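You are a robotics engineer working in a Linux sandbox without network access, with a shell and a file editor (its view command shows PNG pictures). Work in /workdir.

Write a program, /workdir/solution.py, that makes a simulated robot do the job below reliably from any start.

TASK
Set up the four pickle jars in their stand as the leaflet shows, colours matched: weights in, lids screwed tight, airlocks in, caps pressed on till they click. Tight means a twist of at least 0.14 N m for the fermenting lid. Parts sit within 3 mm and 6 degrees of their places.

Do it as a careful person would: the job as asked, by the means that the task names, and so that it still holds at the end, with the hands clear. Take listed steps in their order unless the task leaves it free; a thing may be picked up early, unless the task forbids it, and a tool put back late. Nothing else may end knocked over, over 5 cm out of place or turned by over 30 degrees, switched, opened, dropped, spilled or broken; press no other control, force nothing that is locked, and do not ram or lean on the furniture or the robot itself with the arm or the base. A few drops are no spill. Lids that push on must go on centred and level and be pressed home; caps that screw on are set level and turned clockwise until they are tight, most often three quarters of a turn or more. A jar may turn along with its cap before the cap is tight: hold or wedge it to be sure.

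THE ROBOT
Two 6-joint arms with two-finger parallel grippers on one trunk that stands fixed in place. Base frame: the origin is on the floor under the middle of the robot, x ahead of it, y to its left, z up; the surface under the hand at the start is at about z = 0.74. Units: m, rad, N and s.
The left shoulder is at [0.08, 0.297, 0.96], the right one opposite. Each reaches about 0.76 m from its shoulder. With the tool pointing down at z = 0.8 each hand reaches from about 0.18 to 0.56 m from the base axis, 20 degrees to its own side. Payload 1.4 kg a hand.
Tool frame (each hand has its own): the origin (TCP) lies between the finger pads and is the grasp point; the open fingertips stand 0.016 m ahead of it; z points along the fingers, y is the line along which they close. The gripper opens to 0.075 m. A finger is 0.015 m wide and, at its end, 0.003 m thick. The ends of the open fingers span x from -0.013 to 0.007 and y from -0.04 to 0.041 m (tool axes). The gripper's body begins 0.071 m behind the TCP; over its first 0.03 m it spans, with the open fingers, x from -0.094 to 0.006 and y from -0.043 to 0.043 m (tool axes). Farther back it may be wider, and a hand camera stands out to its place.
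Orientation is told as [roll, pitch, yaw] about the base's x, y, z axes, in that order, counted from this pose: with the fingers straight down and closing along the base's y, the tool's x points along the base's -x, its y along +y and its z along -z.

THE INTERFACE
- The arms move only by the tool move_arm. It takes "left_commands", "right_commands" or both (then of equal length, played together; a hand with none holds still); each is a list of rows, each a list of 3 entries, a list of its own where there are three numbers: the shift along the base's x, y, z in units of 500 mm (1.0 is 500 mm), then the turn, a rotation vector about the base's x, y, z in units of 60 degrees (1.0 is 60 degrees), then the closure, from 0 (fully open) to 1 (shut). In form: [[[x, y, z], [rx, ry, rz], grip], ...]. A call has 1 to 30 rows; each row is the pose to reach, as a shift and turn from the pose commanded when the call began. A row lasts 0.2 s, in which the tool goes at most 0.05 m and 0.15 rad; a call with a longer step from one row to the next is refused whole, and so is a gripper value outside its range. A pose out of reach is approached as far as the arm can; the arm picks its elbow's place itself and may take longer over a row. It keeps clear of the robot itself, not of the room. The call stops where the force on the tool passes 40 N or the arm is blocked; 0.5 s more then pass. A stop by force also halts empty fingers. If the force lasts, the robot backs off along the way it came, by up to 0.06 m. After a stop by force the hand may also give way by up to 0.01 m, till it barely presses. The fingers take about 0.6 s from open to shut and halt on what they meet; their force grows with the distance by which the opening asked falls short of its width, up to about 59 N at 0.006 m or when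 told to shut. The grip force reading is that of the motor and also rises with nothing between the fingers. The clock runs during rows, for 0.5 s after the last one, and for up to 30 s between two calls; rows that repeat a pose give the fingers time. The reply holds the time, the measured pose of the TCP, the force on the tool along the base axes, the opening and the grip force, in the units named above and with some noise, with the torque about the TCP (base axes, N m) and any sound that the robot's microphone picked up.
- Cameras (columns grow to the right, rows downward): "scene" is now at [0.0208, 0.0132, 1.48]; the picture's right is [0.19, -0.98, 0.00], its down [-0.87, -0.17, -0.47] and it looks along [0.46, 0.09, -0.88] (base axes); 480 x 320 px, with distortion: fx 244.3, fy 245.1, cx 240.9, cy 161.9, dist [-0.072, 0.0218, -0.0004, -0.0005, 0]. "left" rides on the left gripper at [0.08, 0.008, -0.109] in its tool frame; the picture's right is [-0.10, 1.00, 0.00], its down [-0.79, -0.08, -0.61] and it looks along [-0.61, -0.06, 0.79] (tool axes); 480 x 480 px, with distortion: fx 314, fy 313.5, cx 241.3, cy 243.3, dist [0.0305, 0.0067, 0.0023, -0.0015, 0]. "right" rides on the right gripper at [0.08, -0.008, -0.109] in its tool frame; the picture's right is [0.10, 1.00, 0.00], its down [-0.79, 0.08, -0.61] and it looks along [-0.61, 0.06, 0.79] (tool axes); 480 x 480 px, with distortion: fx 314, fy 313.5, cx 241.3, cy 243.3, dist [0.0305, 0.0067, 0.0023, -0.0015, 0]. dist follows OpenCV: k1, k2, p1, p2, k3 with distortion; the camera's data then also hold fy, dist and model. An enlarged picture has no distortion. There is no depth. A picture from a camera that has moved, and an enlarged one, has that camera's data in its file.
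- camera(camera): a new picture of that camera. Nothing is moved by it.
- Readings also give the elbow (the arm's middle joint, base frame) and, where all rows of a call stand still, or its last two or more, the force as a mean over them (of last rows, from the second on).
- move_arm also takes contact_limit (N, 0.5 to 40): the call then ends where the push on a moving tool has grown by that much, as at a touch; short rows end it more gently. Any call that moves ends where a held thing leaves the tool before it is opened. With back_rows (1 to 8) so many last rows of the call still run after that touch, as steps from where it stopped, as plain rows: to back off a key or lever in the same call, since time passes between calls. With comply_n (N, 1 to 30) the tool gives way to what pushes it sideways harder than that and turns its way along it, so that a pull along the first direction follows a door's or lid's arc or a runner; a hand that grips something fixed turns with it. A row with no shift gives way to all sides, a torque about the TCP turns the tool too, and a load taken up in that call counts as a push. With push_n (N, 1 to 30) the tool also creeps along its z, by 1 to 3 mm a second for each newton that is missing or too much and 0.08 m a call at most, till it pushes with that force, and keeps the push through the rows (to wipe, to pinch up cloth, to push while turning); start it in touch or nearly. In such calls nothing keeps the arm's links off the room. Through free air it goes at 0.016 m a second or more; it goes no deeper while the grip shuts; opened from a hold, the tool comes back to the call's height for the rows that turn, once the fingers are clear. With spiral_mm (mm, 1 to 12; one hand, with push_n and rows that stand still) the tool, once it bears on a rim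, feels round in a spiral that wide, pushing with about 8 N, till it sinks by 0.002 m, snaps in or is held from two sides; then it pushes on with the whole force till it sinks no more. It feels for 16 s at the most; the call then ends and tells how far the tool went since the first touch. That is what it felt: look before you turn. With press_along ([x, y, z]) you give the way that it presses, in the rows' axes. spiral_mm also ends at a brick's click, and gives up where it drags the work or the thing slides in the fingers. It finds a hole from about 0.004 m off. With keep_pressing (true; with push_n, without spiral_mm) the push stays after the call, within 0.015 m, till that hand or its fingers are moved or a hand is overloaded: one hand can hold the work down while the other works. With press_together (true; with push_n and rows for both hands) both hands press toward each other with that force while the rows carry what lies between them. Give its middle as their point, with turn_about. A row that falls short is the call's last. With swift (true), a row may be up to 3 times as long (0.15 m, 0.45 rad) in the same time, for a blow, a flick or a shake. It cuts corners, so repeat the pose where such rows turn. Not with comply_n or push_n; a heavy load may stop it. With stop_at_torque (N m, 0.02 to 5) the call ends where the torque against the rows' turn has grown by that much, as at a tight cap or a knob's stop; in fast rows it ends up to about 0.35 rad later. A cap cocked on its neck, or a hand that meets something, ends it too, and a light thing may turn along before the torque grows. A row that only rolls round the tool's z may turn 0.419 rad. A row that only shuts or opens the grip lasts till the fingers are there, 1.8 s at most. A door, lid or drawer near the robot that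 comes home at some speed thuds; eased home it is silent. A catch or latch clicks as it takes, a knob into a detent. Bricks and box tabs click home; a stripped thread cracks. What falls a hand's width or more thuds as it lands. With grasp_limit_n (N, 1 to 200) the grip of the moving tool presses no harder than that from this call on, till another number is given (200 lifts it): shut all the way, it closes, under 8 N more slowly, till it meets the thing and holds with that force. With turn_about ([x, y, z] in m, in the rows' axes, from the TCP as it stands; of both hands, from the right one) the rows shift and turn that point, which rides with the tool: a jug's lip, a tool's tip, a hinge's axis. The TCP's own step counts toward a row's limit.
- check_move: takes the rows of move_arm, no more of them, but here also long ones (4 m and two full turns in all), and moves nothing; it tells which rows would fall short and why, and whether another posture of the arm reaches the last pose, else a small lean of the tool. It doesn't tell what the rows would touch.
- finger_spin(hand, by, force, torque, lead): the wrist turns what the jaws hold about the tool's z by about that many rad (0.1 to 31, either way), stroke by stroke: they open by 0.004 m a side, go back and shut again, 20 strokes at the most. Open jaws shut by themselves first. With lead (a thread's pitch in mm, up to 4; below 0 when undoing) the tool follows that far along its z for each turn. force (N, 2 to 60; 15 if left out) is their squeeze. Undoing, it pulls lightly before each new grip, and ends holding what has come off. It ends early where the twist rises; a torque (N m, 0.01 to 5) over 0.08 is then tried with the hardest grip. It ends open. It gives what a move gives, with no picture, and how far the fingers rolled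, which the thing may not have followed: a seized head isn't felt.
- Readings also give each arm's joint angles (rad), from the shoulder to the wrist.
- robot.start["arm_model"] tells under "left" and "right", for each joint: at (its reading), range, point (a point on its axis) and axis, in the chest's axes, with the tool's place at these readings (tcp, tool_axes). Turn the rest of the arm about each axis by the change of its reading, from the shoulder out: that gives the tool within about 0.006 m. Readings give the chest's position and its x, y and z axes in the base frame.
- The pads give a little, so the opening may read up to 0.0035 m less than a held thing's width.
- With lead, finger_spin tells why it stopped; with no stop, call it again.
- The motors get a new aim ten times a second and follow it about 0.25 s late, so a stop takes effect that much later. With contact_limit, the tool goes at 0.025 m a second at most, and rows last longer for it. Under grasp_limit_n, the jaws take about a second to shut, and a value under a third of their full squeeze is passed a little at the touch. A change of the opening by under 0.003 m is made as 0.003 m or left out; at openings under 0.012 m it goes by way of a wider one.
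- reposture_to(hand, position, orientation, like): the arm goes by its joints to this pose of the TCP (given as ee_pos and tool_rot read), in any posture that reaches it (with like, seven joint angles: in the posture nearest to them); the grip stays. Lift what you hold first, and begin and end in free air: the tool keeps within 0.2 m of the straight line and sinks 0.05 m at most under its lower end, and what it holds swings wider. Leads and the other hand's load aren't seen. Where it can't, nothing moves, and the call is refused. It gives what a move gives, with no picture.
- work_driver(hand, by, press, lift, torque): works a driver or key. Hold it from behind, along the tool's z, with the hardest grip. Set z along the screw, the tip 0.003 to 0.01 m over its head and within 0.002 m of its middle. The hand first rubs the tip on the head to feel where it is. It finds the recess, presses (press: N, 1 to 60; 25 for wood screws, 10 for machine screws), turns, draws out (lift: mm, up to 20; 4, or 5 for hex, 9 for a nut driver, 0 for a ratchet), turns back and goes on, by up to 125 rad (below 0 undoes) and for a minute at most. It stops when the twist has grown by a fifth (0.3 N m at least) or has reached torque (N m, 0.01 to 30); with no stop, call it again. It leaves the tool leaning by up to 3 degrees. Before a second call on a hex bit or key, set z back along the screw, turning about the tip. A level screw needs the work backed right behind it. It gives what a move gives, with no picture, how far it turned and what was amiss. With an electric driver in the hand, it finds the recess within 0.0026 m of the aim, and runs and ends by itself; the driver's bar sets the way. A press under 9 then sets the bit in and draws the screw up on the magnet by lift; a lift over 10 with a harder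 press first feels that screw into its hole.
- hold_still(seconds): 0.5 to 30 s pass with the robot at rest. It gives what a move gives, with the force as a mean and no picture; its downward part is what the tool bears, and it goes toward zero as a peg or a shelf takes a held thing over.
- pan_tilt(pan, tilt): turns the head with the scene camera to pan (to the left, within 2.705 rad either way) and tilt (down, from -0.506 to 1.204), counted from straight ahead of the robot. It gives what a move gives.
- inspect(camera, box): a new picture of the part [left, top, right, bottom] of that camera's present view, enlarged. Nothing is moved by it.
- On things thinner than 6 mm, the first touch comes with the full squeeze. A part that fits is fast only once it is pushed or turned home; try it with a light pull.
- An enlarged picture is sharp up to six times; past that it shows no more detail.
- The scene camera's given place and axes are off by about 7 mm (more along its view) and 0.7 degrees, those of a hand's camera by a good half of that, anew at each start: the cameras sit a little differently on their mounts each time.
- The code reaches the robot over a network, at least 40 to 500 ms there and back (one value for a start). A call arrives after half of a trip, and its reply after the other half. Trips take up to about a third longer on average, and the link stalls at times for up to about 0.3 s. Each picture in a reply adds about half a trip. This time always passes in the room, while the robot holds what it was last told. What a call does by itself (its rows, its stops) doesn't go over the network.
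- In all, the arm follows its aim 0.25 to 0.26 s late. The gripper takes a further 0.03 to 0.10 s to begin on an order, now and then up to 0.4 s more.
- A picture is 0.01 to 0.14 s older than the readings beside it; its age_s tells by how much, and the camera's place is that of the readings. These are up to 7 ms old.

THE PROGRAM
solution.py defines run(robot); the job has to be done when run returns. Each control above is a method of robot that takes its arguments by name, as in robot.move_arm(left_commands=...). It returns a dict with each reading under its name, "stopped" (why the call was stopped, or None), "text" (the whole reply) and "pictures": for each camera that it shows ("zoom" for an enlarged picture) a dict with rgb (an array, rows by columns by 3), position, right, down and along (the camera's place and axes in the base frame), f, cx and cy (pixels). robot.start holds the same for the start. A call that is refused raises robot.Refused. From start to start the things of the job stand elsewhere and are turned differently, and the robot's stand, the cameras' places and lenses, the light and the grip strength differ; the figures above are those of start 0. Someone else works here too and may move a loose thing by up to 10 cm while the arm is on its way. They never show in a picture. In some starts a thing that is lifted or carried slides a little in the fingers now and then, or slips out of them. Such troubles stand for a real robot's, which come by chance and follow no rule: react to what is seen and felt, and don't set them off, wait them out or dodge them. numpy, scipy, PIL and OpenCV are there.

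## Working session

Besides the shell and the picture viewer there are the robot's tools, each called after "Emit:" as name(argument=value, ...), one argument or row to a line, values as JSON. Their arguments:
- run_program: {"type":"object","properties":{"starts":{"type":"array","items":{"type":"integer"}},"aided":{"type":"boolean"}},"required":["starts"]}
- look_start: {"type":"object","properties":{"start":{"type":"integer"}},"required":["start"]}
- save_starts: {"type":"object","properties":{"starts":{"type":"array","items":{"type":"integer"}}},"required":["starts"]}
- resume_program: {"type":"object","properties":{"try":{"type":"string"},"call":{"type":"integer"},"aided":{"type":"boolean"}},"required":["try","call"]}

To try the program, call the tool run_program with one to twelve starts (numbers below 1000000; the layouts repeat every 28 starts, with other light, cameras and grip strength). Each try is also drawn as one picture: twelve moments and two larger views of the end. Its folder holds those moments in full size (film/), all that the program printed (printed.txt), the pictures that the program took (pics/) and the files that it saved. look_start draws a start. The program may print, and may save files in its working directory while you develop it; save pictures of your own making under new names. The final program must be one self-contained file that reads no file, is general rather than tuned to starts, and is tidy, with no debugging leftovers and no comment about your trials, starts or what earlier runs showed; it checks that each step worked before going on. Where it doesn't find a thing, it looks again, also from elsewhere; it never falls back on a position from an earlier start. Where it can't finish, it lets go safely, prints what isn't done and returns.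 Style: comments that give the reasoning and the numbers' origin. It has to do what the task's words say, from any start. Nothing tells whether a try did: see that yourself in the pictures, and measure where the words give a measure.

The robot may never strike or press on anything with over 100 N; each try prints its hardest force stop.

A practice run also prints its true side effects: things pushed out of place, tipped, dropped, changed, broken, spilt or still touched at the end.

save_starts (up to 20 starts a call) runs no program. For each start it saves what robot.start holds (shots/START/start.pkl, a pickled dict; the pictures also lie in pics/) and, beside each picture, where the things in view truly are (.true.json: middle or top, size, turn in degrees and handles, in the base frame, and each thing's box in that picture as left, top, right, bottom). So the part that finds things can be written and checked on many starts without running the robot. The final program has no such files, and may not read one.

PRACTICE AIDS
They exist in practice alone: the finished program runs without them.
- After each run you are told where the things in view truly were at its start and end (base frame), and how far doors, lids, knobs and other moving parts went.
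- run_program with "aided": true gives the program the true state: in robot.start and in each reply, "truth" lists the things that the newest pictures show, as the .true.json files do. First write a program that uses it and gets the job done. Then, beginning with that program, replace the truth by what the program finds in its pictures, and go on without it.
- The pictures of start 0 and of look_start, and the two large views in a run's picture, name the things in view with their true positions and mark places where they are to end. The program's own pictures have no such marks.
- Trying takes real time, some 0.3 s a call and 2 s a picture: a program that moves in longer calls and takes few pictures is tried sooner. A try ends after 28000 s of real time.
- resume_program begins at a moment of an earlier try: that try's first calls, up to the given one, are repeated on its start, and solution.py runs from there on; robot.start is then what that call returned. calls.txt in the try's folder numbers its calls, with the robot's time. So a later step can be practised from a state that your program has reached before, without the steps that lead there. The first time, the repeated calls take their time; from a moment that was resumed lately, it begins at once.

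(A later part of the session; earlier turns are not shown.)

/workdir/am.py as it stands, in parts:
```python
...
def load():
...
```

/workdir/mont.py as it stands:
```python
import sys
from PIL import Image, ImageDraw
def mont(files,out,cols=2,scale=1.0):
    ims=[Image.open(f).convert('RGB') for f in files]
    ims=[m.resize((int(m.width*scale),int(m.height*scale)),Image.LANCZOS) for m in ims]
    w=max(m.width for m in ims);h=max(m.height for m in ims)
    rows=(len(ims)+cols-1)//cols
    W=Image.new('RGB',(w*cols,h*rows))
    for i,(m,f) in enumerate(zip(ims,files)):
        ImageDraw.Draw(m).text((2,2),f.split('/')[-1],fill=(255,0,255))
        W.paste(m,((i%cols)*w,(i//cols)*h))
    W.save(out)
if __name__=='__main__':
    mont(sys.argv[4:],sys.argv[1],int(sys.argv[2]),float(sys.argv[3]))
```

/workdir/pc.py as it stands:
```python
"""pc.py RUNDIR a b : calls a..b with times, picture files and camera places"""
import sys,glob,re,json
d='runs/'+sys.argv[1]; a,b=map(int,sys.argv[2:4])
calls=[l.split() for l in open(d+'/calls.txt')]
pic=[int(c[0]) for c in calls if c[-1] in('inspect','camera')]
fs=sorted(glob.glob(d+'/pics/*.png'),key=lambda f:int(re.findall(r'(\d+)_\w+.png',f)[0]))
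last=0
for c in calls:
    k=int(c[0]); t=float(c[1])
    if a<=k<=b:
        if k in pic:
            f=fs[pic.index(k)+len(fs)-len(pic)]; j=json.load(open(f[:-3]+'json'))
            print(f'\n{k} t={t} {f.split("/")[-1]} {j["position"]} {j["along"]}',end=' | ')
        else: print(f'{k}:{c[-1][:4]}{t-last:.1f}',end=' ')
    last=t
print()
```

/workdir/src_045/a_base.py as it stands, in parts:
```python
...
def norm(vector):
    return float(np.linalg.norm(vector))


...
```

View /tmp/m.png

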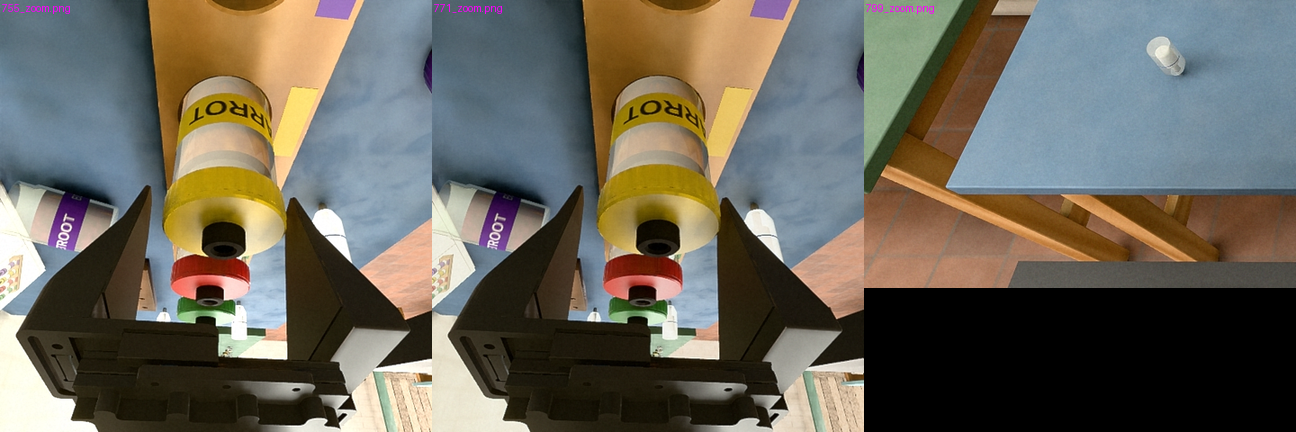

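```bash
cd /workdir; python3 - <<'E'
import glob,re,json,numpy as np
for d,P in (('046_start343',(0.194,0.19,0.75)),('046_start340',(0.349,-0.128,0.755))):
    calls=[l.split() for l in open(f'runs/{d}/calls.txt')]
    pic=[(int(c[0]),float(c[1])) for c in calls if c[-1] in('inspect','camera')]
    fs=sorted(glob.glob(f'runs/{d}/pics/*.png'),key=lambda f:int(re.findall(r'(\d+)_\w+.png',f)[0]))[-len(pic):]
    out=[]
    for (k,t),f in zip(pic,fs):
        j=json.load(open(f[:-3]+'json')); v=np.array(P)-j['position']; z=v@j['along']; u=np.array([v@j['right'],v@j['down']])/z*j['f']
        if z>0 and np.linalg.norm(v)<0.26 and abs(u).max()<150: out.append(f"{k}/{f.split('/')[-1][:-9]}/{np.linalg.norm(v):.2f}")
    print(d,' '.join(out[:40]))
E
```

```text
046_start343 245/282/0.24 248/285/0.24 436/485/0.24 439/488/0.24 1086/1152/0.24 1089/1155/0.24 1126/1193/0.24 1129/1196/0.24 1166/1234/0.24 1169/1237/0.24 1271/1341/0.24 1274/1344/0.24
046_start340 471/522/0.16 474/525/0.15 477/528/0.16 770/831/0.22 774/835/0.17 776/837/0.17 793/855/0.17 795/857/0.17 837/900/0.16 839/902/0.16 851/914/0.22 855/918/0.17 857/920/0.17 874/937/0.17 876/940/0.17 919/984/0.17 921/986/0.17 953/1018/0.16 955/1020/0.16 998/1064/0.16 1000/1066/0.16 1013/1079/0.22 1017/1084/0.17 1019/1086/0.17 1037/1104/0.17 1039/1106/0.17 1082/1150/0.17 1084/1152/0.17 1345/1416/0.17 1347/1419/0.17 1359/1431/0.23 1363/1435/0.17 1365/1437/0.17 1410/1482/0.16 1412/1484/0.16 1428/1501/0.17 1430/1503/0.17 1485/1558/0.23 1489/1562/0.17 1491/1565/0.17
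```

```bash
cd /workdir && python3 pc.py 046_start343 243 256; python3 pc.py 046_start343 434 444;  python3 pc.py 046_start340 768 800; P=runs/046_start343/pics; Q=runs/046_start340/pics; python3 mont.py /tmp/m.png 4 0.8 $P/282_zoom.png $P/283_zoom.png $P/285_zoom.png $P/286_zoom.png $Q/831_zoom.png $Q/837_zoom.png $Q/855_zoom.png $Q/856_zoom.png
```

```text
243:move8.5 244:move3.8 
245 t=446.0 282_zoom.png [0.1325, 0.1957, 0.9833] [0.4762, -0.0582, -0.8774] | 
246 t=446.6 283_zoom.png [0.0316, 0.0001, 1.4898] [0.5833, 0.001, -0.8122] | 247:hold4.1 
248 t=451.0 285_zoom.png [0.1324, 0.1958, 0.9833] [0.476, -0.058, -0.8775] | 
249 t=451.5 286_zoom.png [0.0316, 0.0001, 1.4898] [0.5833, 0.001, -0.8122] | 250:move1.4 251:move5.5 
252 t=458.8 290_zoom.png [0.0316, 0.0001, 1.4898] [0.5833, 0.001, -0.8122] | 
253 t=459.2 291_zoom.png [0.0316, 0.0001, 1.4898] [0.5833, 0.001, -0.8122] | 
254 t=459.7 292_zoom.png [0.0316, 0.0001, 1.4898] [0.5833, 0.001, -0.8122] | 
255 t=460.2 293_zoom.png [0.0316, 0.0001, 1.4898] [0.5833, 0.001, -0.8122] | 
256 t=460.7 294_zoom.png [0.0316, 0.0001, 1.4898] [0.5833, 0.001, -0.8122] | 
434:move10.0 435:move5.7 
436 t=854.9 485_zoom.png [0.1326, 0.1955, 0.9843] [0.4756, -0.0596, -0.8776] | 
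437 t=855.5 486_zoom.png [0.0316, 0.0001, 1.4898] [0.5833, 0.001, -0.8122] | 438:hold4.0 
439 t=859.8 488_zoom.png [0.1325, 0.1956, 0.9843] [0.4754, -0.0594, -0.8777] | 
440 t=860.3 489_zoom.png [0.0316, 0.0001, 1.4898] [0.5833, 0.001, -0.8122] | 441:move1.4 442:move5.5 
443 t=867.5 492_zoom.png [0.0316, 0.0001, 1.4898] [0.5833, 0.001, -0.8122] | 
444 t=868.0 493_zoom.png [0.0316, 0.0001, 1.4898] [0.5833, 0.001, -0.8122] | 
768:move2.8 769:move5.2 
770 t=1397.0 831_zoom.png [0.2466, -0.1709, 0.9491] [0.6748, 0.4414, -0.5916] | 
771 t=1397.4 832_zoom.png [0.0321, 0.0001, 1.4887] [0.5813, 0.0007, -0.8137] | 772:move1.7 773:move2.0 
774 t=1401.3 835_zoom.png [0.2462, -0.1729, 0.8873] [0.6772, 0.4396, -0.5901] | 775:hold3.9 
776 t=1405.4 837_zoom.png [0.2461, -0.173, 0.8871] [0.6769, 0.4392, -0.5907] | 
777 t=1405.7 838_zoom.png [0.0321, 0.0001, 1.4887] [0.5813, 0.0007, -0.8137] | 778:move3.9 779:move2.5 780:move5.3 
781 t=1417.6 842_zoom.png [0.0321, 0.0001, 1.4887] [0.5813, 0.0007, -0.8137] | 
782 t=1417.9 843_zoom.png [0.0321, 0.0001, 1.4887] [0.5813, 0.0007, -0.8137] | 
783 t=1418.2 844_zoom.png [0.0321, 0.0001, 1.4887] [0.5813, 0.0007, -0.8137] | 
784 t=1418.6 845_zoom.png [0.0321, 0.0001, 1.4887] [0.5813, 0.0007, -0.8137] | 
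785 t=1418.9 846_zoom.png [0.0321, 0.0001, 1.4887] [0.5813, 0.0007, -0.8137] | 
786 t=1419.2 847_zoom.png [0.0321, 0.0001, 1.4887] [0.5813, 0.0007, -0.8137] | 787:move3.5 788:move5.1 
789 t=1428.0 851_zoom.png [0.2421, -0.1863, 0.9295] [0.7096, 0.5451, -0.4463] | 
790 t=1428.4 852_zoom.png [0.0321, 0.0001, 1.4887] [0.5813, 0.0007, -0.8137] | 791:move1.7 792:move1.9 
793 t=1432.2 855_zoom.png [0.241, -0.1877, 0.8692] [0.7098, 0.5444, -0.447] | 794:hold3.9 
795 t=1436.3 857_zoom.png [0.2407, -0.1876, 0.869] [0.709, 0.5447, -0.4479] | 
796 t=1436.6 858_zoom.png [0.0321, 0.0001, 1.4887] [0.5813, 0.0007, -0.8137] | 797:move2.7 798:move5.1 
799 t=1444.6 861_zoom.png [0.0321, 0.0001, 1.4887] [0.5813, 0.0007, -0.8137] | 
800 t=1445.0 862_zoom.png [0.0321, 0.0001, 1.4887] [0.5813, 0.0007, -0.8137] | Traceback (most recent call last):
  File "/workdir/mont.py", line 14, in <module>
    mont(sys.argv[4:],sys.argv[1],int(sys.argv[2]),float(sys.argv[3]))
    ~~~~^^^^^^^^^^^^^^^^^^^^^^^^^^^^^^^^^^^^^^^^^^^^^^^^^^^^^^^^^^^^^^
  File "/workdir/mont.py", line 4, in mont
    ims=[Image.open(f).convert('RGB') for f in files]
         ~~~~~~~~~~^^^
    fp = builtins.open(filename, "rb")
FileNotFoundError: [Errno 2] No such file or directory: 'runs/046_start340/pics/856_zoom.png'
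```

View /tmp/m.png

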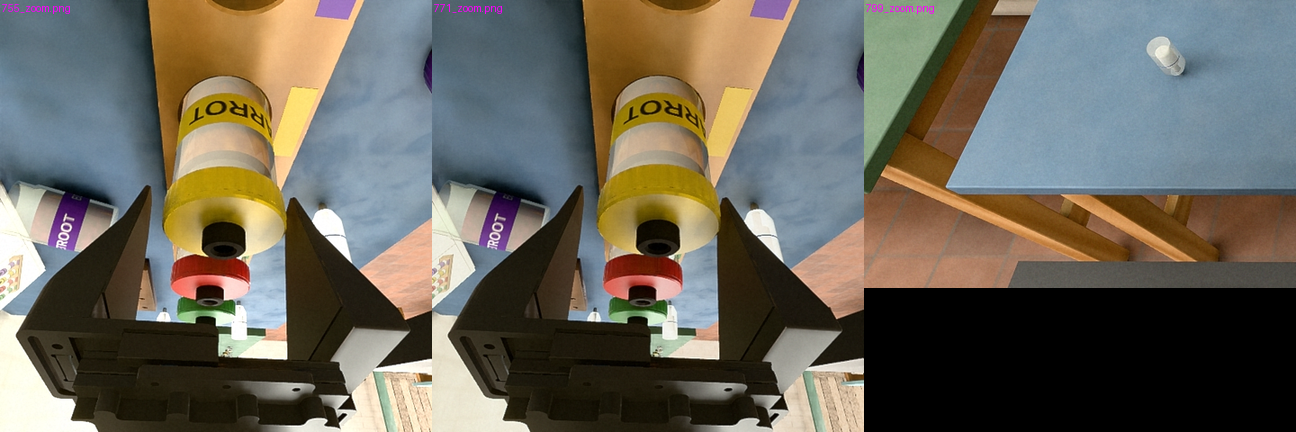

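```bash
cd /workdir && P=runs/046_start343/pics; Q=runs/046_start340/pics; python3 mont.py /tmp/m.png 4 0.8 $P/282_zoom.png $P/286_zoom.png $Q/522_zoom.png $Q/528_zoom.png $Q/831_zoom.png $Q/837_zoom.png $Q/857_zoom.png $Q/858_zoom.png
```

```text
(no output)
```

View /tmp/m.png

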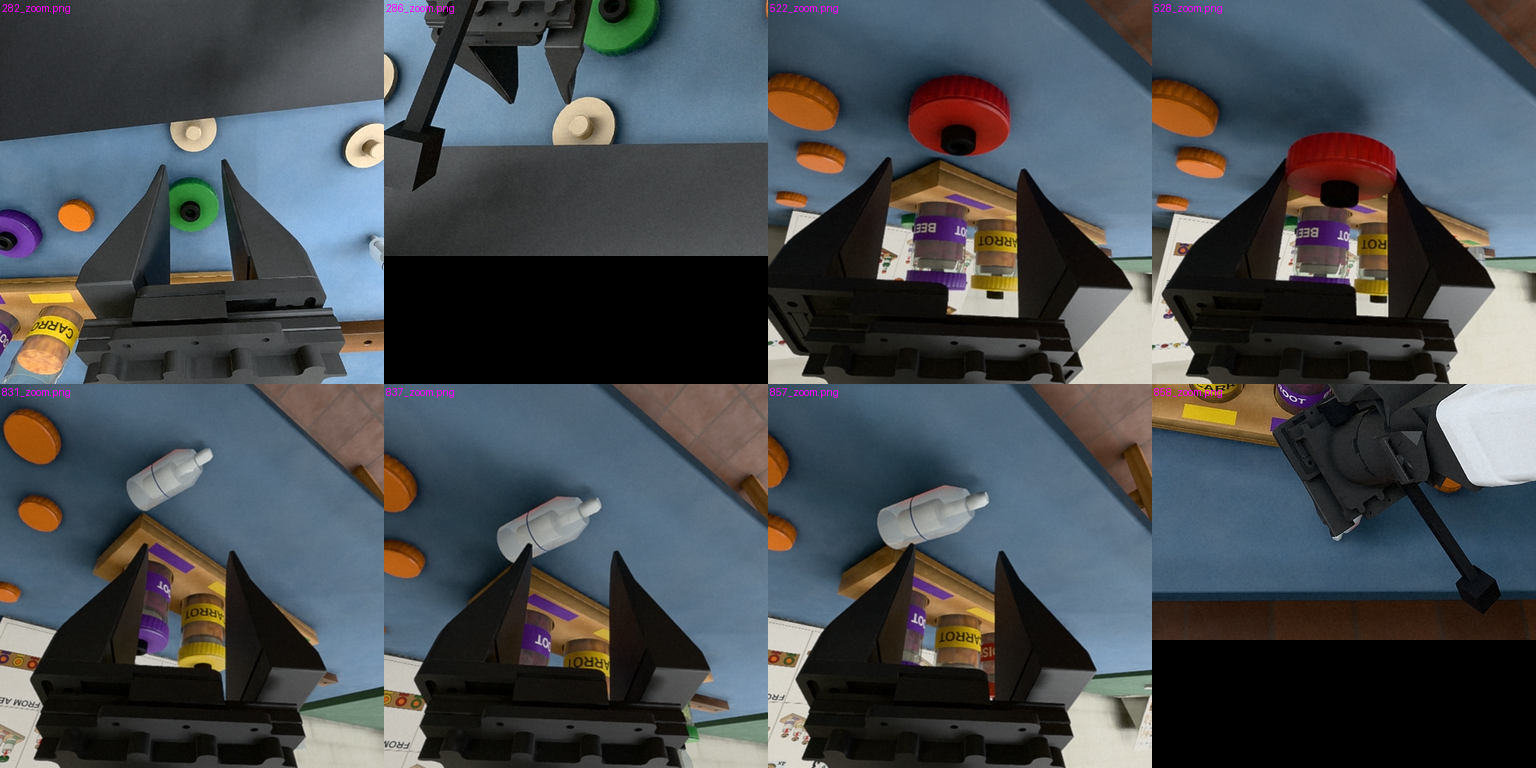

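```bash
cd /workdir; sed -n 1,205p src/f_survey.py
```

```text
# ------------------------------------------------------------------------------------------------
# Looking: finding things that are not yet known, and measuring those that are.
# ------------------------------------------------------------------------------------------------

# These lie between what a thing scores and what bare table or another thing does.
SEEN = 0.42  # the share of its edges that confirms a known thing
FOUND, KEPT = 0.48, 0.42  # the vote that proves a new one, and the one that keeps it
# For each kind: the height and the radius of the patch of colour that hints at it.
HINT = {"jar": (0.07, 0.02), "lid": (0.016, 0.028), "weight": (0.009, 0.018), "airlock": (0.046, 0.011),
        "cap": (0.013, 0.015)}


def likeness(rgb, paint):
    """From 0 to 1: how near each pixel is to a paint. Hue varies least with the light, so it counts most."""
    hue, strength, value = cv2.split(cv2.cvtColor(rgb.astype(np.float32) + 4, cv2.COLOR_RGB2HSV))
    own_hue, own_strength, own_value = cv2.cvtColor(np.float32([[paint]]) + 4, cv2.COLOR_RGB2HSV)[0, 0]
    off = (np.square(((hue - own_hue + 180) % 360 - 180) / 20 * min(1.0, own_strength / 0.45))
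           + np.square((strength - own_strength) / (0.13 + 0.22 * own_strength))
           + np.square(np.log(value / own_value) / 0.4))
    return np.exp(-0.5 * off)


def disc(radius):
    return cv2.getStructuringElement(cv2.MORPH_ELLIPSE, (2 * int(radius) + 1,) * 2)


def largest_patch(mask):
    count, labels, stats, _ = cv2.connectedComponentsWithStats(mask.astype(np.uint8))
    return labels == (1 + np.argmax(stats[1:, cv2.CC_STAT_AREA]) if count > 1 else -1)


def pixels_of(mask):
    return np.argwhere(mask)[:, ::-1]


def patches(picture, paint, radius, where=True):
    """Pixels in the middle of patches of this colour and about this radius, the plainest first."""
    size = radius * picture.f / norm(picture.on_plane(picture.size * [0.5, 0.6], TABLE_Z) - picture.pose.p)
    alike = cv2.GaussianBlur(likeness(picture.rgb, paint) * ((picture.hidden == 0) & where), (0, 0), 0.55 * size)
    peaks = pixels_of((alike > 0.2) & (alike >= cv2.dilate(alike, np.ones((2 * int(size) + 1,) * 2))))
    return peaks[np.argsort(-alike[peaks[:, 1], peaks[:, 0]])]


def lying(point, heading, kind):
    """The pose of a thing on its side, with its middle over point and its top toward heading."""
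    R = about(2, heading) @ about(1, np.pi / 2)
    return Pose(np.r_[point[:2], TABLE_Z + RADIUS[kind]] - R[:, 2] * HEIGHT[kind] / 2, R)


def end_for_end(kind, pose):
    """A lying thing turned round about its plainest mark, the airlock's ring or the jar's band."""
    return pose @ Pose(2 * UP * {"airlock": 0.045, "jar": 0.0417}[kind], about(0, np.pi))


def envelope(kind, margin=0.0):
    """Points round a thing's foot and top, in its own frame."""
    return np.array([[(RADIUS[kind] + margin) * np.cos(a), (RADIUS[kind] + margin) * np.sin(a), z]
                     for a in np.arange(8) * np.pi / 4 for z in (-margin, HEIGHT[kind] + margin)])


def resting(picture, kind, pose):
    """The pose on the table that looks the same in this picture."""
    pixel = picture.project(pose(UP * HEIGHT[kind] / 2))
    if is_lying(pose):
        return lying(picture.on_plane(pixel, TABLE_Z + RADIUS[kind]), np.arctan2(*pose.z[1::-1]), kind)
    return Pose(picture.on_plane(pixel, TABLE_Z + HEIGHT[kind] / 2) - UP * HEIGHT[kind] / 2)


def agreement(picture, kind, colour, pose, others):
    """From 0 to 1: how well the colours within a thing's outline are those expected."""
    corners = picture.project(pose(envelope(kind)))
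    pixels = lattice(*np.linspace(corners.min(0), corners.max(0), 24).T, [0])[:, :2]
    pixels = pixels[picture.shows(pixels)]
    if len(pixels) < 40:
        return 0.0
    rays, behind = picture.rays(pixels), picture.backdrop(picture.on_plane(pixels, TABLE_Z))
    expected = cast(picture.pose.p, rays, [(kind, colour, pose)] + others, behind)[1]
    own = np.abs(expected - cast(picture.pose.p, rays, others, behind)[1]).sum(1) > 1
    off = (picture.sample(pixels[:, None], 0.8)[:, 0] - expected @ OPPONENT.T)[own] / (45, 25, 35)
    return float(np.exp(-0.5 * np.square(off).sum(1)).mean()) if own.any() else 0.0


def covers(picture, kind, pose, other):
    """Whether most of a thing at the other pose would show within the outline of one at this pose."""
    outlines = [cv2.convexHull(picture.project(each(envelope(kind))).astype(np.float32)) for each in (pose, other)]
    return cv2.intersectConvexConvex(*outlines)[0] > 0.6 * cv2.contourArea(outlines[1])


class Block:
    """An obstacle: a rectangle (middle, heading, half sides), widened by radius, solid up to top.
    It may lean toward its heading, by so much for each metre of height."""
    lean = 0.0

    def __init__(self, middle, heading, half, top, radius=0.0):
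        self.middle, self.heading, self.half = np.array(middle[:2], float), heading, np.array(half, float)
        self.top, self.radius = top, radius

    @classmethod
    def around(cls, points, top):
        middle, sides, angle = cv2.minAreaRect(points[:, :2].astype(np.float32))
        return cls(middle, angle * DEG, np.array(sides) / 2, top)

    def outside(self, points):
        """How far the points lie outside it, seen from above; negative within."""
        over = np.abs((np.asarray(points)[..., :2] - self.middle) @ about(2, self.heading)[:2, :2]) - self.half
        return np.linalg.norm(np.maximum(over, 0), axis=-1) + np.minimum(over.max(-1), 0) - self.radius


def block_of(thing):
    pose = thing.pose
    if thing.kind == "stand":
        return Block(pose((STAND_LOW + STAND_HIGH) / 2), np.arctan2(*pose.R[1::-1, 0]),
                     (STAND_HIGH - STAND_LOW)[:2] / 2, TABLE_Z + STAND_HIGH[2])
    height, radius = HEIGHT[thing.kind], RADIUS[thing.kind]
    if is_lying(pose):
        return Block(thing.middle, np.arctan2(*pose.z[1::-1]), (height / 2, radius), thing.middle[2] + radius)
    return Block(thing.middle, 0, (0, 0), pose.p[2] + height, radius)


class World:
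    def __init__(self, robot, arm_type):
        self.robot, self.belief = robot, Belief()
        self.arms = {hand: arm_type(self, hand, robot.start) for hand in SIDE}
        self.stand = Thing(self.belief, "stand")
        self.things = [self.stand] + [Thing(self.belief, kind, colour if kind in ("jar", "lid") else None)
                                      for kind in HEIGHT for colour in COLOURS]
        self.head = self.leaflet = self.rack = None
        self.table = Block((0.6, 0), 0, (0.35, 0.7), TABLE_Z)  # a first guess, until it is seen

    def known(self, kind=None):
        return [thing for thing in self.things if thing.local is not None and kind in (None, thing.kind)]

    def parts(self):
        return [thing for thing in self.known() if thing is not self.stand]

    def seated(self, kind, colour):
        if kind == "stand":
            return self.stand
        return next((thing for thing in self.known(kind) if thing.seat == colour), None)

    def stack(self, colour):
        return [thing for thing in self.known() if thing.seat == colour]

    def read(self, reading):
        for arm in self.arms.values():
            arm.read(reading)

    def scene(self, without=None):
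        scene = [(thing.kind, thing.colour, thing.pose) for thing in self.known() if thing is not without]
        if self.rack:
            heading = self.rack.heading + np.argmax(self.rack.half) * np.pi / 2
            scene.append(("rack", None, Pose(np.r_[self.rack.middle, TABLE_Z], about(2, heading))))
        return scene

    def enlarge(self, camera, box):
        return self.robot.inspect(camera=camera.hand, box=box)["pictures"]["zoom"]

    def prepare(self, data, camera):
        """Mark where the robot hides the view, and even out the light by the table's colour."""
        picture = Picture(data)
        picture.pose, picture.backdrop = camera.view()[0], self.backdrop
        hulls = [hull for arm in self.arms.values() for hull in arm.hulls(arm is not camera)]
        for hull in hulls + [PLATE]:
            picture.hide(hull)
        grid = lattice(np.arange(8, picture.size[0], 12), np.arange(8, picture.size[1], 12), [0])[:, :2].astype(int)
        grid = grid[picture.shows(grid) & (self.table.outside(picture.on_plane(grid, TABLE_Z)) < -0.02)]
        colours = picture.rgb[grid[:, 1], grid[:, 0]].astype(float)
        colours = colours[(colours[:, 2] > 1.12 * colours[:, 0]) & (colours[:, 2] > colours[:, 1])]
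        if len(colours) > 60:  # the table's sheen shifts its colour, so only half of a cast is taken out
            gain = np.log(PAINT["table"] / np.median(colours, axis=0))
            camera.gain = np.exp(np.clip((gain + gain.mean()) / 2, -0.6, 0.9))
        # Burnt-out white has to stay white, so the curve bends at the middle.
        curve = np.dstack([np.interp(np.arange(256), (0, 150 / max(gain, 1), 255), (0, 150 * min(gain, 1), 255))
                           for gain in camera.gain])
        picture.rgb = cv2.LUT(picture.rgb, curve.astype(np.uint8))
        return picture

    def backdrop(self, points):
        """The colour seen toward these points of the table's plane: the table's, or that of leaflet and walls."""
        pale = self.table.outside(points) > 0
        if self.leaflet:
            pale |= self.leaflet.outside(points) < -0.005
        return np.where(pale[:, None], np.array(PAINT["wall"], float), PAINT["table"])

    def through_hand(self, arm):
        picture = self.prepare(self.enlarge(arm, [0, 0, 480, 480]), arm)
        arm.calibrate_mount(picture)
        return picture

    def through_head(self, point, zoom):
        return self.prepare(self.enlarge(self.head, self.head.box(point, zoom)), self.head)

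    def panorama(self):
        """The table in six enlarged pictures, joined into one."""
        head = self.head
        f, centre, size = 2.9 * head.f, np.array([800.0, 340.0]), (1600, 690)
        joined, filled = np.zeros(size[::-1] + (3,), np.uint8), np.zeros(size[::-1], bool)
        for left, top in itertools.product((8, 162, 316), (58, 166)):
            data = self.enlarge(head, [left, top, left + 162, top + 110])
            tile = self.prepare(data, head)
            move = np.c_[f / tile.f * np.eye(2), centre - f / tile.f * tile.centre]
            tile = cv2.warpAffine(np.dstack([tile.rgb, 255 - 255 * tile.hidden]), move, size)
            whole = tile[..., 3] == 255
```

```bash
cd /workdir && sed -n 286,445p src/f_survey.py; grep -n PLATE src/d_model.py
```

```text
        Round things of a colour of their own come first: a wide search can't mistake them."""
        cov, head, poses = self.belief.cov.copy(), self.head.pose, [thing.local for thing in self.things]
        self.observe(picture, arm, self.known("lid") + self.known("jar"), 7)
        self.belief.cov, self.head.pose = cov, head
        for thing, pose in zip(self.things, poses):
            thing.local = pose

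    def map_room(self, picture):
        """The table, and the white leaflet that stands on it."""
        top = (likeness(picture.rgb, PAINT["table"]) > 0.33).astype(np.uint8)
        top = largest_patch(cv2.morphologyEx(top, cv2.MORPH_OPEN, disc(3)))
        self.table = Block.around(picture.on_plane(pixels_of(top), TABLE_Z), TABLE_Z)
        paper = ((likeness(picture.rgb, PAINT["white"]) > 0.3) & self.over_table(picture)).astype(np.uint8)
        paper = cv2.morphologyEx(paper, cv2.MORPH_CLOSE, disc(3))
        paper = largest_patch(cv2.morphologyEx(paper, cv2.MORPH_OPEN, np.ones((7, 45))))  # wider than any part
        if paper.sum() > 2000:
            hull = picture.on_plane(cv2.convexHull(pixels_of(paper))[:, 0], TABLE_Z)
            sides = [(a, b) for a, b in zip(hull, np.roll(hull, 1, 0)) if a[0] + b[0] < 2 * hull[:, 0].max() - 0.08]
            a, b = max(sides, key=lambda side: abs(side[0][1] - side[1][1]))  # its foot
            R = rot(swing(EYE[1], (a - b) * np.sign(a[1] - b[1])))
            foot = (hull - a) @ R
            ends = foot[foot[:, 0] < 0.04, 1]
            self.leaflet = Block(a + R @ [0.1, (ends.min() + ends.max()) / 2, 0], np.arctan2(R[1, 0], R[0, 0]),
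                                 (0.105, np.ptp(ends) / 2 + 0.01), TABLE_Z + 0.4)
            self.leaflet.lean = 0.5  # its outline shows it to lean back by 28 to 31 degrees

    def over_table(self, picture):
        return (self.table.outside(picture.floor()) < -0.01) & (picture.hidden == 0)

    def find_rack(self, picture):
        """The low, dark wooden rack is whatever brown on the table no known thing accounts for."""
        red, blue = picture.rgb[..., 0], picture.rgb[..., 2]
        brown = ((red > blue) & (red < 190) & self.over_table(picture)).astype(np.uint8)
        for thing in self.parts():
            corners = picture.project(thing.pose(envelope(thing.kind, 0.005)))
            cv2.fillConvexPoly(brown, cv2.convexHull(corners.astype(np.int32)), 0)
        for block in filter(None, [self.leaflet, *map(block_of, self.known("stand"))]):
            brown[block.outside(picture.floor()) < 0.03] = 0
        brown = cv2.morphologyEx(brown, cv2.MORPH_OPEN, disc(4))
        count, labels, stats, middles = cv2.connectedComponentsWithStats(brown)
        areas = stats[:, cv2.CC_STAT_AREA] * (np.arange(count) > 0)
        if areas.max() > 600:  # a pixel is about a millimetre here; things before it may cut it into pieces
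            pieces = np.flatnonzero((areas > 250) & (np.abs(middles - middles[np.argmax(areas)]) < (190, 40)).all(1))
            # Its top and its front show; either end may be hidden.
            points = picture.on_plane(pixels_of(np.isin(labels, pieces)), TABLE_Z + RACK_HIGH[2] / 2)
            self.rack = Block.around(points, TABLE_Z + RACK_HIGH[2])
            half, length = self.rack.half, np.argmax(self.rack.half)
            half[length] = max(half[length], 2 * RACK_HIGH[0] - half[length])
            half[1 - length] = max(RACK_HIGH[1], half[1 - length] - 0.007)

    def find_stand(self, picture):
        """Two of its labels, patches of their colours at the right distance, give a guess to fit."""
        labels = {colour: picture.on_plane(patches(picture, PAINT[colour], 0.007)[:20], TABLE_Z + STAND_HIGH[2])
                  for colour in COLOURS}
        guesses, best, prior = [stand.pose for stand in self.known("stand")], None, spread(0.02, 0.01, DEG, 0.05)
        for a, b in sorted(itertools.combinations(COLOURS, 2), key=lambda pair: POCKET_X[pair[0]] - POCKET_X[pair[1]]):
            for first, last in itertools.product(labels[a], labels[b]):
                if abs(norm(last - first) / (POCKET_X[b] - POCKET_X[a]) - 1) < 0.15:
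                    R = about(2, np.arctan2(*(last - first)[1::-1]))
                    between = [(POCKET_X[a] + POCKET_X[b]) / 2, LABEL_Y, STAND_HIGH[2]]
                    guesses.append(Pose((first + last) / 2 - R @ between, R))
            fits = [Fit(picture, "stand", None, guess, self.scene(self.stand), prior, 20) for guess in guesses]
            guesses, best = [], max(filter(None, fits + [best]), key=lambda fit: fit.score, default=None)
            if best and best.score > 0.7:
                break
        trace("stand", best and best.score)
        if best and best.score > FOUND + 0.1 and best.count > 100:
            foot = picture.on_plane(picture.project(best.pose.p), TABLE_Z)
            flat = Pose(foot, rot(swing(best.pose.z, UP)) @ best.pose.R)
            if self.stand.local is None or norm(self.stand.pose.twist_to(flat) * [1, 1, 0, 0, 0, 0.2]) > 0.012:
                self.stand.put(flat, sliding("stand", flat, 0.02))

    def hints(self, picture, kind, colour):
        """Points of the table over which a patch of this thing's colour lies."""
        name = colour or {"weight": "clay", "airlock": "white", "cap": "orange"}[kind]
        paint = (PICKLE if kind == "jar" else PAINT)[name]
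        height, radius = HINT[kind]
        pale = self.leaflet and kind in ("airlock", "weight")  # these would merge with the paper
        peaks = patches(picture, paint, radius, self.leaflet.outside(picture.floor()) > 0 if pale else True)
        points = picture.on_plane(peaks, TABLE_Z + height)
        free = self.table.outside(points) < -0.005
        if self.leaflet:
            free &= self.leaflet.outside(points) > 0
        if pale:  # before the leaflet only the lower part shows against the table
            cut = self.leaflet.outside(picture.on_plane(peaks, TABLE_Z)) < 0.025
            return np.vstack([points[free], picture.on_plane(peaks[free & cut], TABLE_Z + height / 2)])
        return points[free]

    def taken(self, kind, pose):
        """Whether a thing at this pose would lie within a known one."""
        axis = pose(np.outer((0.1, 0.5, 0.9), UP) * HEIGHT[kind])
        blocks = [block_of(thing) for thing in self.known() if not thing.holder]
        return any(block.outside(axis).min() < 0.5 * RADIUS[kind] for block in blocks)

    def try_hint(self, picture, kind, colour, point):
        """Poses at which a thing near this point fits the picture, upright or on its side."""
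        reach = picture.f / norm(point - picture.pose.p)
        guess = Pose(np.r_[point[:2], TABLE_Z])
        fits = [Fit(picture, kind, colour, guess, self.scene(), spread(0.015, 0.003, DEG), 0.018 * reach)]
        if fits[0].score < 0.8 and kind in ("airlock", "jar"):
            point = picture.on_plane(picture.project(point), TABLE_Z + RADIUS[kind])
            guesses = [lying(point, heading, kind) for heading in np.arange(0, 360, 15) * DEG]
            edges = [Edges(picture, kind, colour, guess, [], 24) for guess in guesses]
            scores = np.array([each.search(0.028 * reach)[1] if len(each) > 12 else 0 for each in edges])
            prior = spread(0.015, 0.003, DEG, 0.2)
            for guess in (guesses[i] for i in np.argsort(-scores)[:2] if scores[i] > 0.35):
                fits.append(Fit(picture, kind, colour, guess, self.scene(), prior, 0.028 * reach))
                guess = end_for_end(kind, resting(picture, kind, fits[-1].pose))
                fits.append(Fit(picture, kind, colour, guess, self.scene(), prior, 0.008 * reach))
        poses = [resting(picture, kind, fit.pose) for fit in fits if fit.score > SEEN and fit.count >= 40]
        return [pose for pose in poses if self.table.outside(pose.p) < 0 and not self.taken(kind, pose)]

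    def vote(self, pictures, kind, colour, pose, others):
        """How well edges and colours bear a pose out, over all pictures that show it apart from its like."""
        total, weights = 0.0, 0.1
        for picture in pictures:
            if any(covers(picture, kind, other, pose) for like, own, other in others if (like, own) == (kind, colour)):
                continue
            radius = 0.005 * picture.f / norm(pose.p - picture.pose.p)
            fit = Fit(picture, kind, colour, pose, others, spread(0.002, 0.001, 0.5 * DEG), radius)
            weight = min(1.0, fit.count / 100)
            if weight:
                total += weight * np.sqrt(fit.score * agreement(picture, kind, colour, fit.pose, others))
                weights += weight
        return total / weights - 0.05 * is_lying(pose)

    def review(self, pictures):
        """Give up loose things that these pictures, taken together, don't bear out."""
        for thing in sorted(self.parts(), key=lambda thing: not is_lying(thing.pose)):
            vote = self.vote(pictures, thing.kind, thing.colour, thing.pose, self.scene(thing))
            trace("  review", thing, thing.pose.p, round(vote, 2))
            if thing.seat is None and vote < KEPT:
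                thing.forget()

    def search(self, pictures):
        """Try the missing things at their hints. Plain ones go first, so that they can't pass for others."""
        plain = ("lid", "cap", "weight")
        for kinds, least in ((plain, FOUND + 0.08), (("jar", "airlock") + plain, FOUND)):
            for kind, colour in itertools.product(kinds, (None,) + COLOURS):
                vacant = [t for t in self.things if (t.kind, t.colour) == (kind, colour) and t.local is None]
                poses = [pose for picture in pictures if vacant for point in self.hints(picture, kind, colour)[:16]
                         if not self.taken(kind, Pose(point)) for pose in self.try_hint(picture, kind, colour, point)]
                votes = [self.vote(pictures, kind, colour, pose, self.scene()) for pose in poses]
                for i in np.argsort(votes)[::-1]:
                    trace("  cand", kind, colour, round(votes[i], 2), least, poses[i].p, is_lying(poses[i]), len(vacant))
                    if (vacant and votes[i] > least and not self.taken(kind, poses[i])
                            and self.vote(pictures, kind, colour, poses[i], self.scene()) > least):
                        vacant.pop().put(poses[i], sliding(kind, poses[i], 0.004))

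    def search_again(self, pictures, seated):
        """Search for what is missing. These things are only given up as seated if they show elsewhere."""
        self.search(pictures)
        states = {thing: (thing.local, thing.parent, thing.seat, thing.fast) for thing in seated if thing.seat}
        for thing in states:
            thing.forget()
        if states:
            self.search(pictures)
        for thing, state in states.items():
            if thing.local is None and (state[1].seat or state[1] is self.stand):
                thing.local, thing.parent, thing.seat, thing.fast = state
115:PLATE_CORNER = np.array([0.165, 0.43, 0.87])
116:PLATE = lattice((0.05, 0.11, 0.175), np.linspace(-0.38, 0.38, 20), (0.83, 0.853))
```

```bash
cd /workdir && sed -n 206,286p src/f_survey.py; grep -n -A22 'def hide' src/c_vision.py | cut -d- -f2-; sed -n '/^class Fit/,$p' src/c_vision.py
```

```text
            joined[whole], filled = tile[whole, :3], filled | whole
        picture = Picture(dict(data, rgb=joined, f=f, cx=centre[0], cy=centre[1]))
        picture.pose, picture.backdrop, picture.hidden[~filled] = head.pose, self.backdrop, 1
        return picture

    def measure(self, picture, camera, thing):
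        """Fit a known thing and learn from it. True if seen, False if surely not there, else None."""
        eye, eye_slopes = camera.view()
        picture.pose = eye
        pose, slopes = thing.frame()
        distance = (thing.middle - eye.p) @ eye.z
        slopes = slopes - carried(eye_slopes, pose.p - eye.p)
        # No fit is trusted beyond 0.15 mm plus a quarter of a pixel.
        floor = 1.5e-4 + 0.25 * distance / picture.f
        floor = np.diag([floor] * 3 + [floor / (0.15 if thing is self.stand else 0.03)] * 3) ** 2
        expected = slopes @ self.belief.cov @ slopes.T + floor
        radius = min(70, 2 * np.sqrt(np.trace((2 * expected + thing.freedom())[:3, :3]) / 2) * picture.f / distance)
        # Distance shows only in a thing's size: to a pixel, or to five where fingers hide its sides.
        depth = (5 if thing.holder else 1) * distance ** 2 / (picture.f * 2 * RADIUS.get(thing.kind, STAND_HIGH[0]))
        ray = np.r_[depth * unit(thing.middle - eye.p), 0, 0, 0]
        floor, expected = floor + np.outer(ray, ray), expected + np.outer(ray, ray)
        fit = Fit(picture, thing.kind, thing.colour, pose, self.scene(thing), 2 * expected + thing.freedom(), radius)
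        trace("   ", camera.hand, thing, fit.count, round(fit.in_view, 2), round(fit.score, 2), np.round(pose.twist_to(fit.pose) * ([1e3] * 3 + [57] * 3), 1))
        # The wider the search, the better a chance match can be; the stand's straight edges match easily.
        # A held airlock may have the leaflet behind it, against which its clear shell hardly shows.
        faint = thing.kind == "airlock" and thing.holder is camera
        bounds = (0.62, 0.75) if thing is self.stand else (0.33 if faint else SEEN, 0.65)
        least = np.interp(radius * distance / picture.f, (0.015, 0.04), bounds)
        seated = isinstance(thing.parent, Thing)
        if fit.count < 20 or fit.score < least:
            blurred = seated and fit.score > 0.3  # by the glass and the neighbours in the stand
            clear = fit.in_view > 0.7 and fit.count >= 40 and self.unhidden(eye, thing) and not blurred
            return False if clear else None
        pull = fit.information @ pose.twist_to(fit.pose) + fit.pull
        jump = np.linalg.solve(np.eye(6) + fit.information @ expected, pull)
        if jump @ expected @ jump > 16:  # more than four sigmas: the thing has shifted, or the fit is wrong
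            if seated or (thing.holder and camera is self.head):  # the head sees little of what a hand holds
                return True
            thing.loosen(thing.freedom())
        blunt = np.linalg.inv(np.eye(6) + fit.information @ floor)
        self.belief.update(slopes, blunt @ fit.information, blunt @ pull)
        return True

    def unhidden(self, eye, thing):
        if thing is self.stand:
            return False
        across = RADIUS[thing.kind] * np.array([-0.7, 0.7])
        points = thing.pose(lattice(across, across, HEIGHT[thing.kind] * np.array([0.2, 0.9])))
        depth = cast(eye.p, unit(points - eye.p), self.scene(thing))[0]
        return np.mean(depth > np.linalg.norm(points - eye.p, axis=1)) > 0.7

    def turn_round(self, picture, thing):
        """A lying thing fits fairly well end for end, too. If a close picture suits that better, it is taken so."""
        poses = thing.pose, end_for_end(thing.kind, thing.pose)
        prior, radius = spread(0.004, 0.002, DEG, 3 * DEG), 0.008 * picture.f / norm(thing.middle - picture.pose.p)
        own, other = (Fit(picture, thing.kind, thing.colour, pose, self.scene(thing), prior, radius) for pose in poses)
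        trace("REP ends", thing, own.count, round(own.score, 2), other.count, round(other.score, 2))
        better = min(own.count, other.count) > 100 and other.score > own.score + 0.04
        if better:
            thing.put(poses[1], sliding(thing.kind, poses[1], 0.004))
        return better

    def observe(self, picture, camera, first=(), most=21):
        """Measure the things in view, the given ones first, then the plainest. Returns each one's verdict."""
        def plainness(thing):
            return norm(thing.middle - picture.pose.p) / RADIUS.get(thing.kind, 0.1)

        def in_view(thing):
            margin = -0.6 * picture.f * RADIUS.get(thing.kind, 0.2) / norm(thing.middle - picture.pose.p)
            pixel = picture.project(thing.middle)
            return ((thing.middle - picture.pose.p) @ picture.pose.z > 0.05
                    and (pixel > margin).all() and (pixel < picture.size - margin).all())

        rest = sorted((thing for thing in self.known() if thing not in first), key=plainness)
        chosen = [thing for thing in list(first) + rest if in_view(thing)][:most]
        return {thing: self.measure(picture, camera, thing) for thing in chosen}

    def align(self, picture, arm):
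        """Large corrections are not linear, so a first pass only brings an arm's model near the truth.

        Round things of a colour of their own come first: a wide search can't mistake them."""
44:    def hide(self, points):
        """Mark the convex hull of these points as hidden."""
        points = points[(points - self.pose.p) @ self.pose.z > 0.015]
        if len(points) > 2:
            hull = cv2.convexHull(np.clip(self.project(points), -9000, 9000).astype(np.int32))
            cv2.fillConvexPoly(self.hidden, hull, 1)

    def sample(self, pixels, blur):
        if blur not in self.blurred:
            self.blurred[blur] = cv2.GaussianBlur(self.rgb.astype(np.float32) @ OPPONENT.T, (0, 0), blur)
        return cv2.remap(self.blurred[blur], pixels.astype(np.float32), None, cv2.INTER_LINEAR,
                         borderMode=cv2.BORDER_REPLICATE)


class Edges:
    """The edges of one thing that a picture should show, each with its expected change of colour."""

    def __init__(self, picture, kind, colour, pose, others, count=70):
        self.picture = picture
        eye = picture.pose.p
        distance = norm(pose.p - eye)
        spacing = 0.005 if kind == "stand" else 2 * np.pi * RADIUS[kind] / count
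        spacing = max(spacing, 2.0 * distance / picture.f)
class Fit:
    """A thing's pose as a picture shows it. prior: the covariance of a twist from the guess; radius: of the
    search (pixels). score tells from 0 to 1 how well its edges show, and count how many points it has on them."""

    def __init__(self, picture, kind, colour, guess, others, prior, radius):
        self.pose, self.score, self.count = guess, 0.0, 0
        self.information, self.pull = np.zeros((6, 6)), np.zeros(6)
        edges = Edges(picture, kind, colour, guess, others)
        self.in_view = edges.in_view
        if len(edges) < 12:
            return
        firmness = np.linalg.inv(prior + 1e-12 * np.eye(6))
        shift, self.score = edges.search(radius)
        slopes = edges.measure(guess, 1)[2]
        self.step(guess, firmness, edges.normals @ shift, np.full(len(edges), 0.2), slopes)
        coarse = max(3.0, 0.002 * picture.f / norm(guess.p - picture.pose.p))
        for i, span in enumerate((1.5 * coarse, coarse, coarse, 2.5, 2.0, 2.0)):  # ever nearer edges count
            if i in (0, 3):
                edges = Edges(picture, kind, colour, self.pose, others)
                if len(edges) < 12:
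                    return
            offset, weight, slopes = edges.measure(self.pose, span)
            robust = weight / (1 + (offset / (0.4 * span)) ** 2)
            self.step(guess, firmness, offset, robust, slopes)
        self.count, self.in_view = len(edges), edges.in_view
        self.score = edges.search(1.5)[1]

    def step(self, guess, firmness, offset, weight, slopes):
        """One round of least squares. information and pull keep what the picture alone says."""
        self.information = slopes.T @ (slopes * weight[:, None])
        pull = slopes.T @ (offset * weight)
        twist = np.linalg.solve(self.information + firmness, pull - firmness @ guess.twist_to(self.pose))
        self.pose = self.pose.nudged(twist)
        self.pull = pull - self.information @ twist
```

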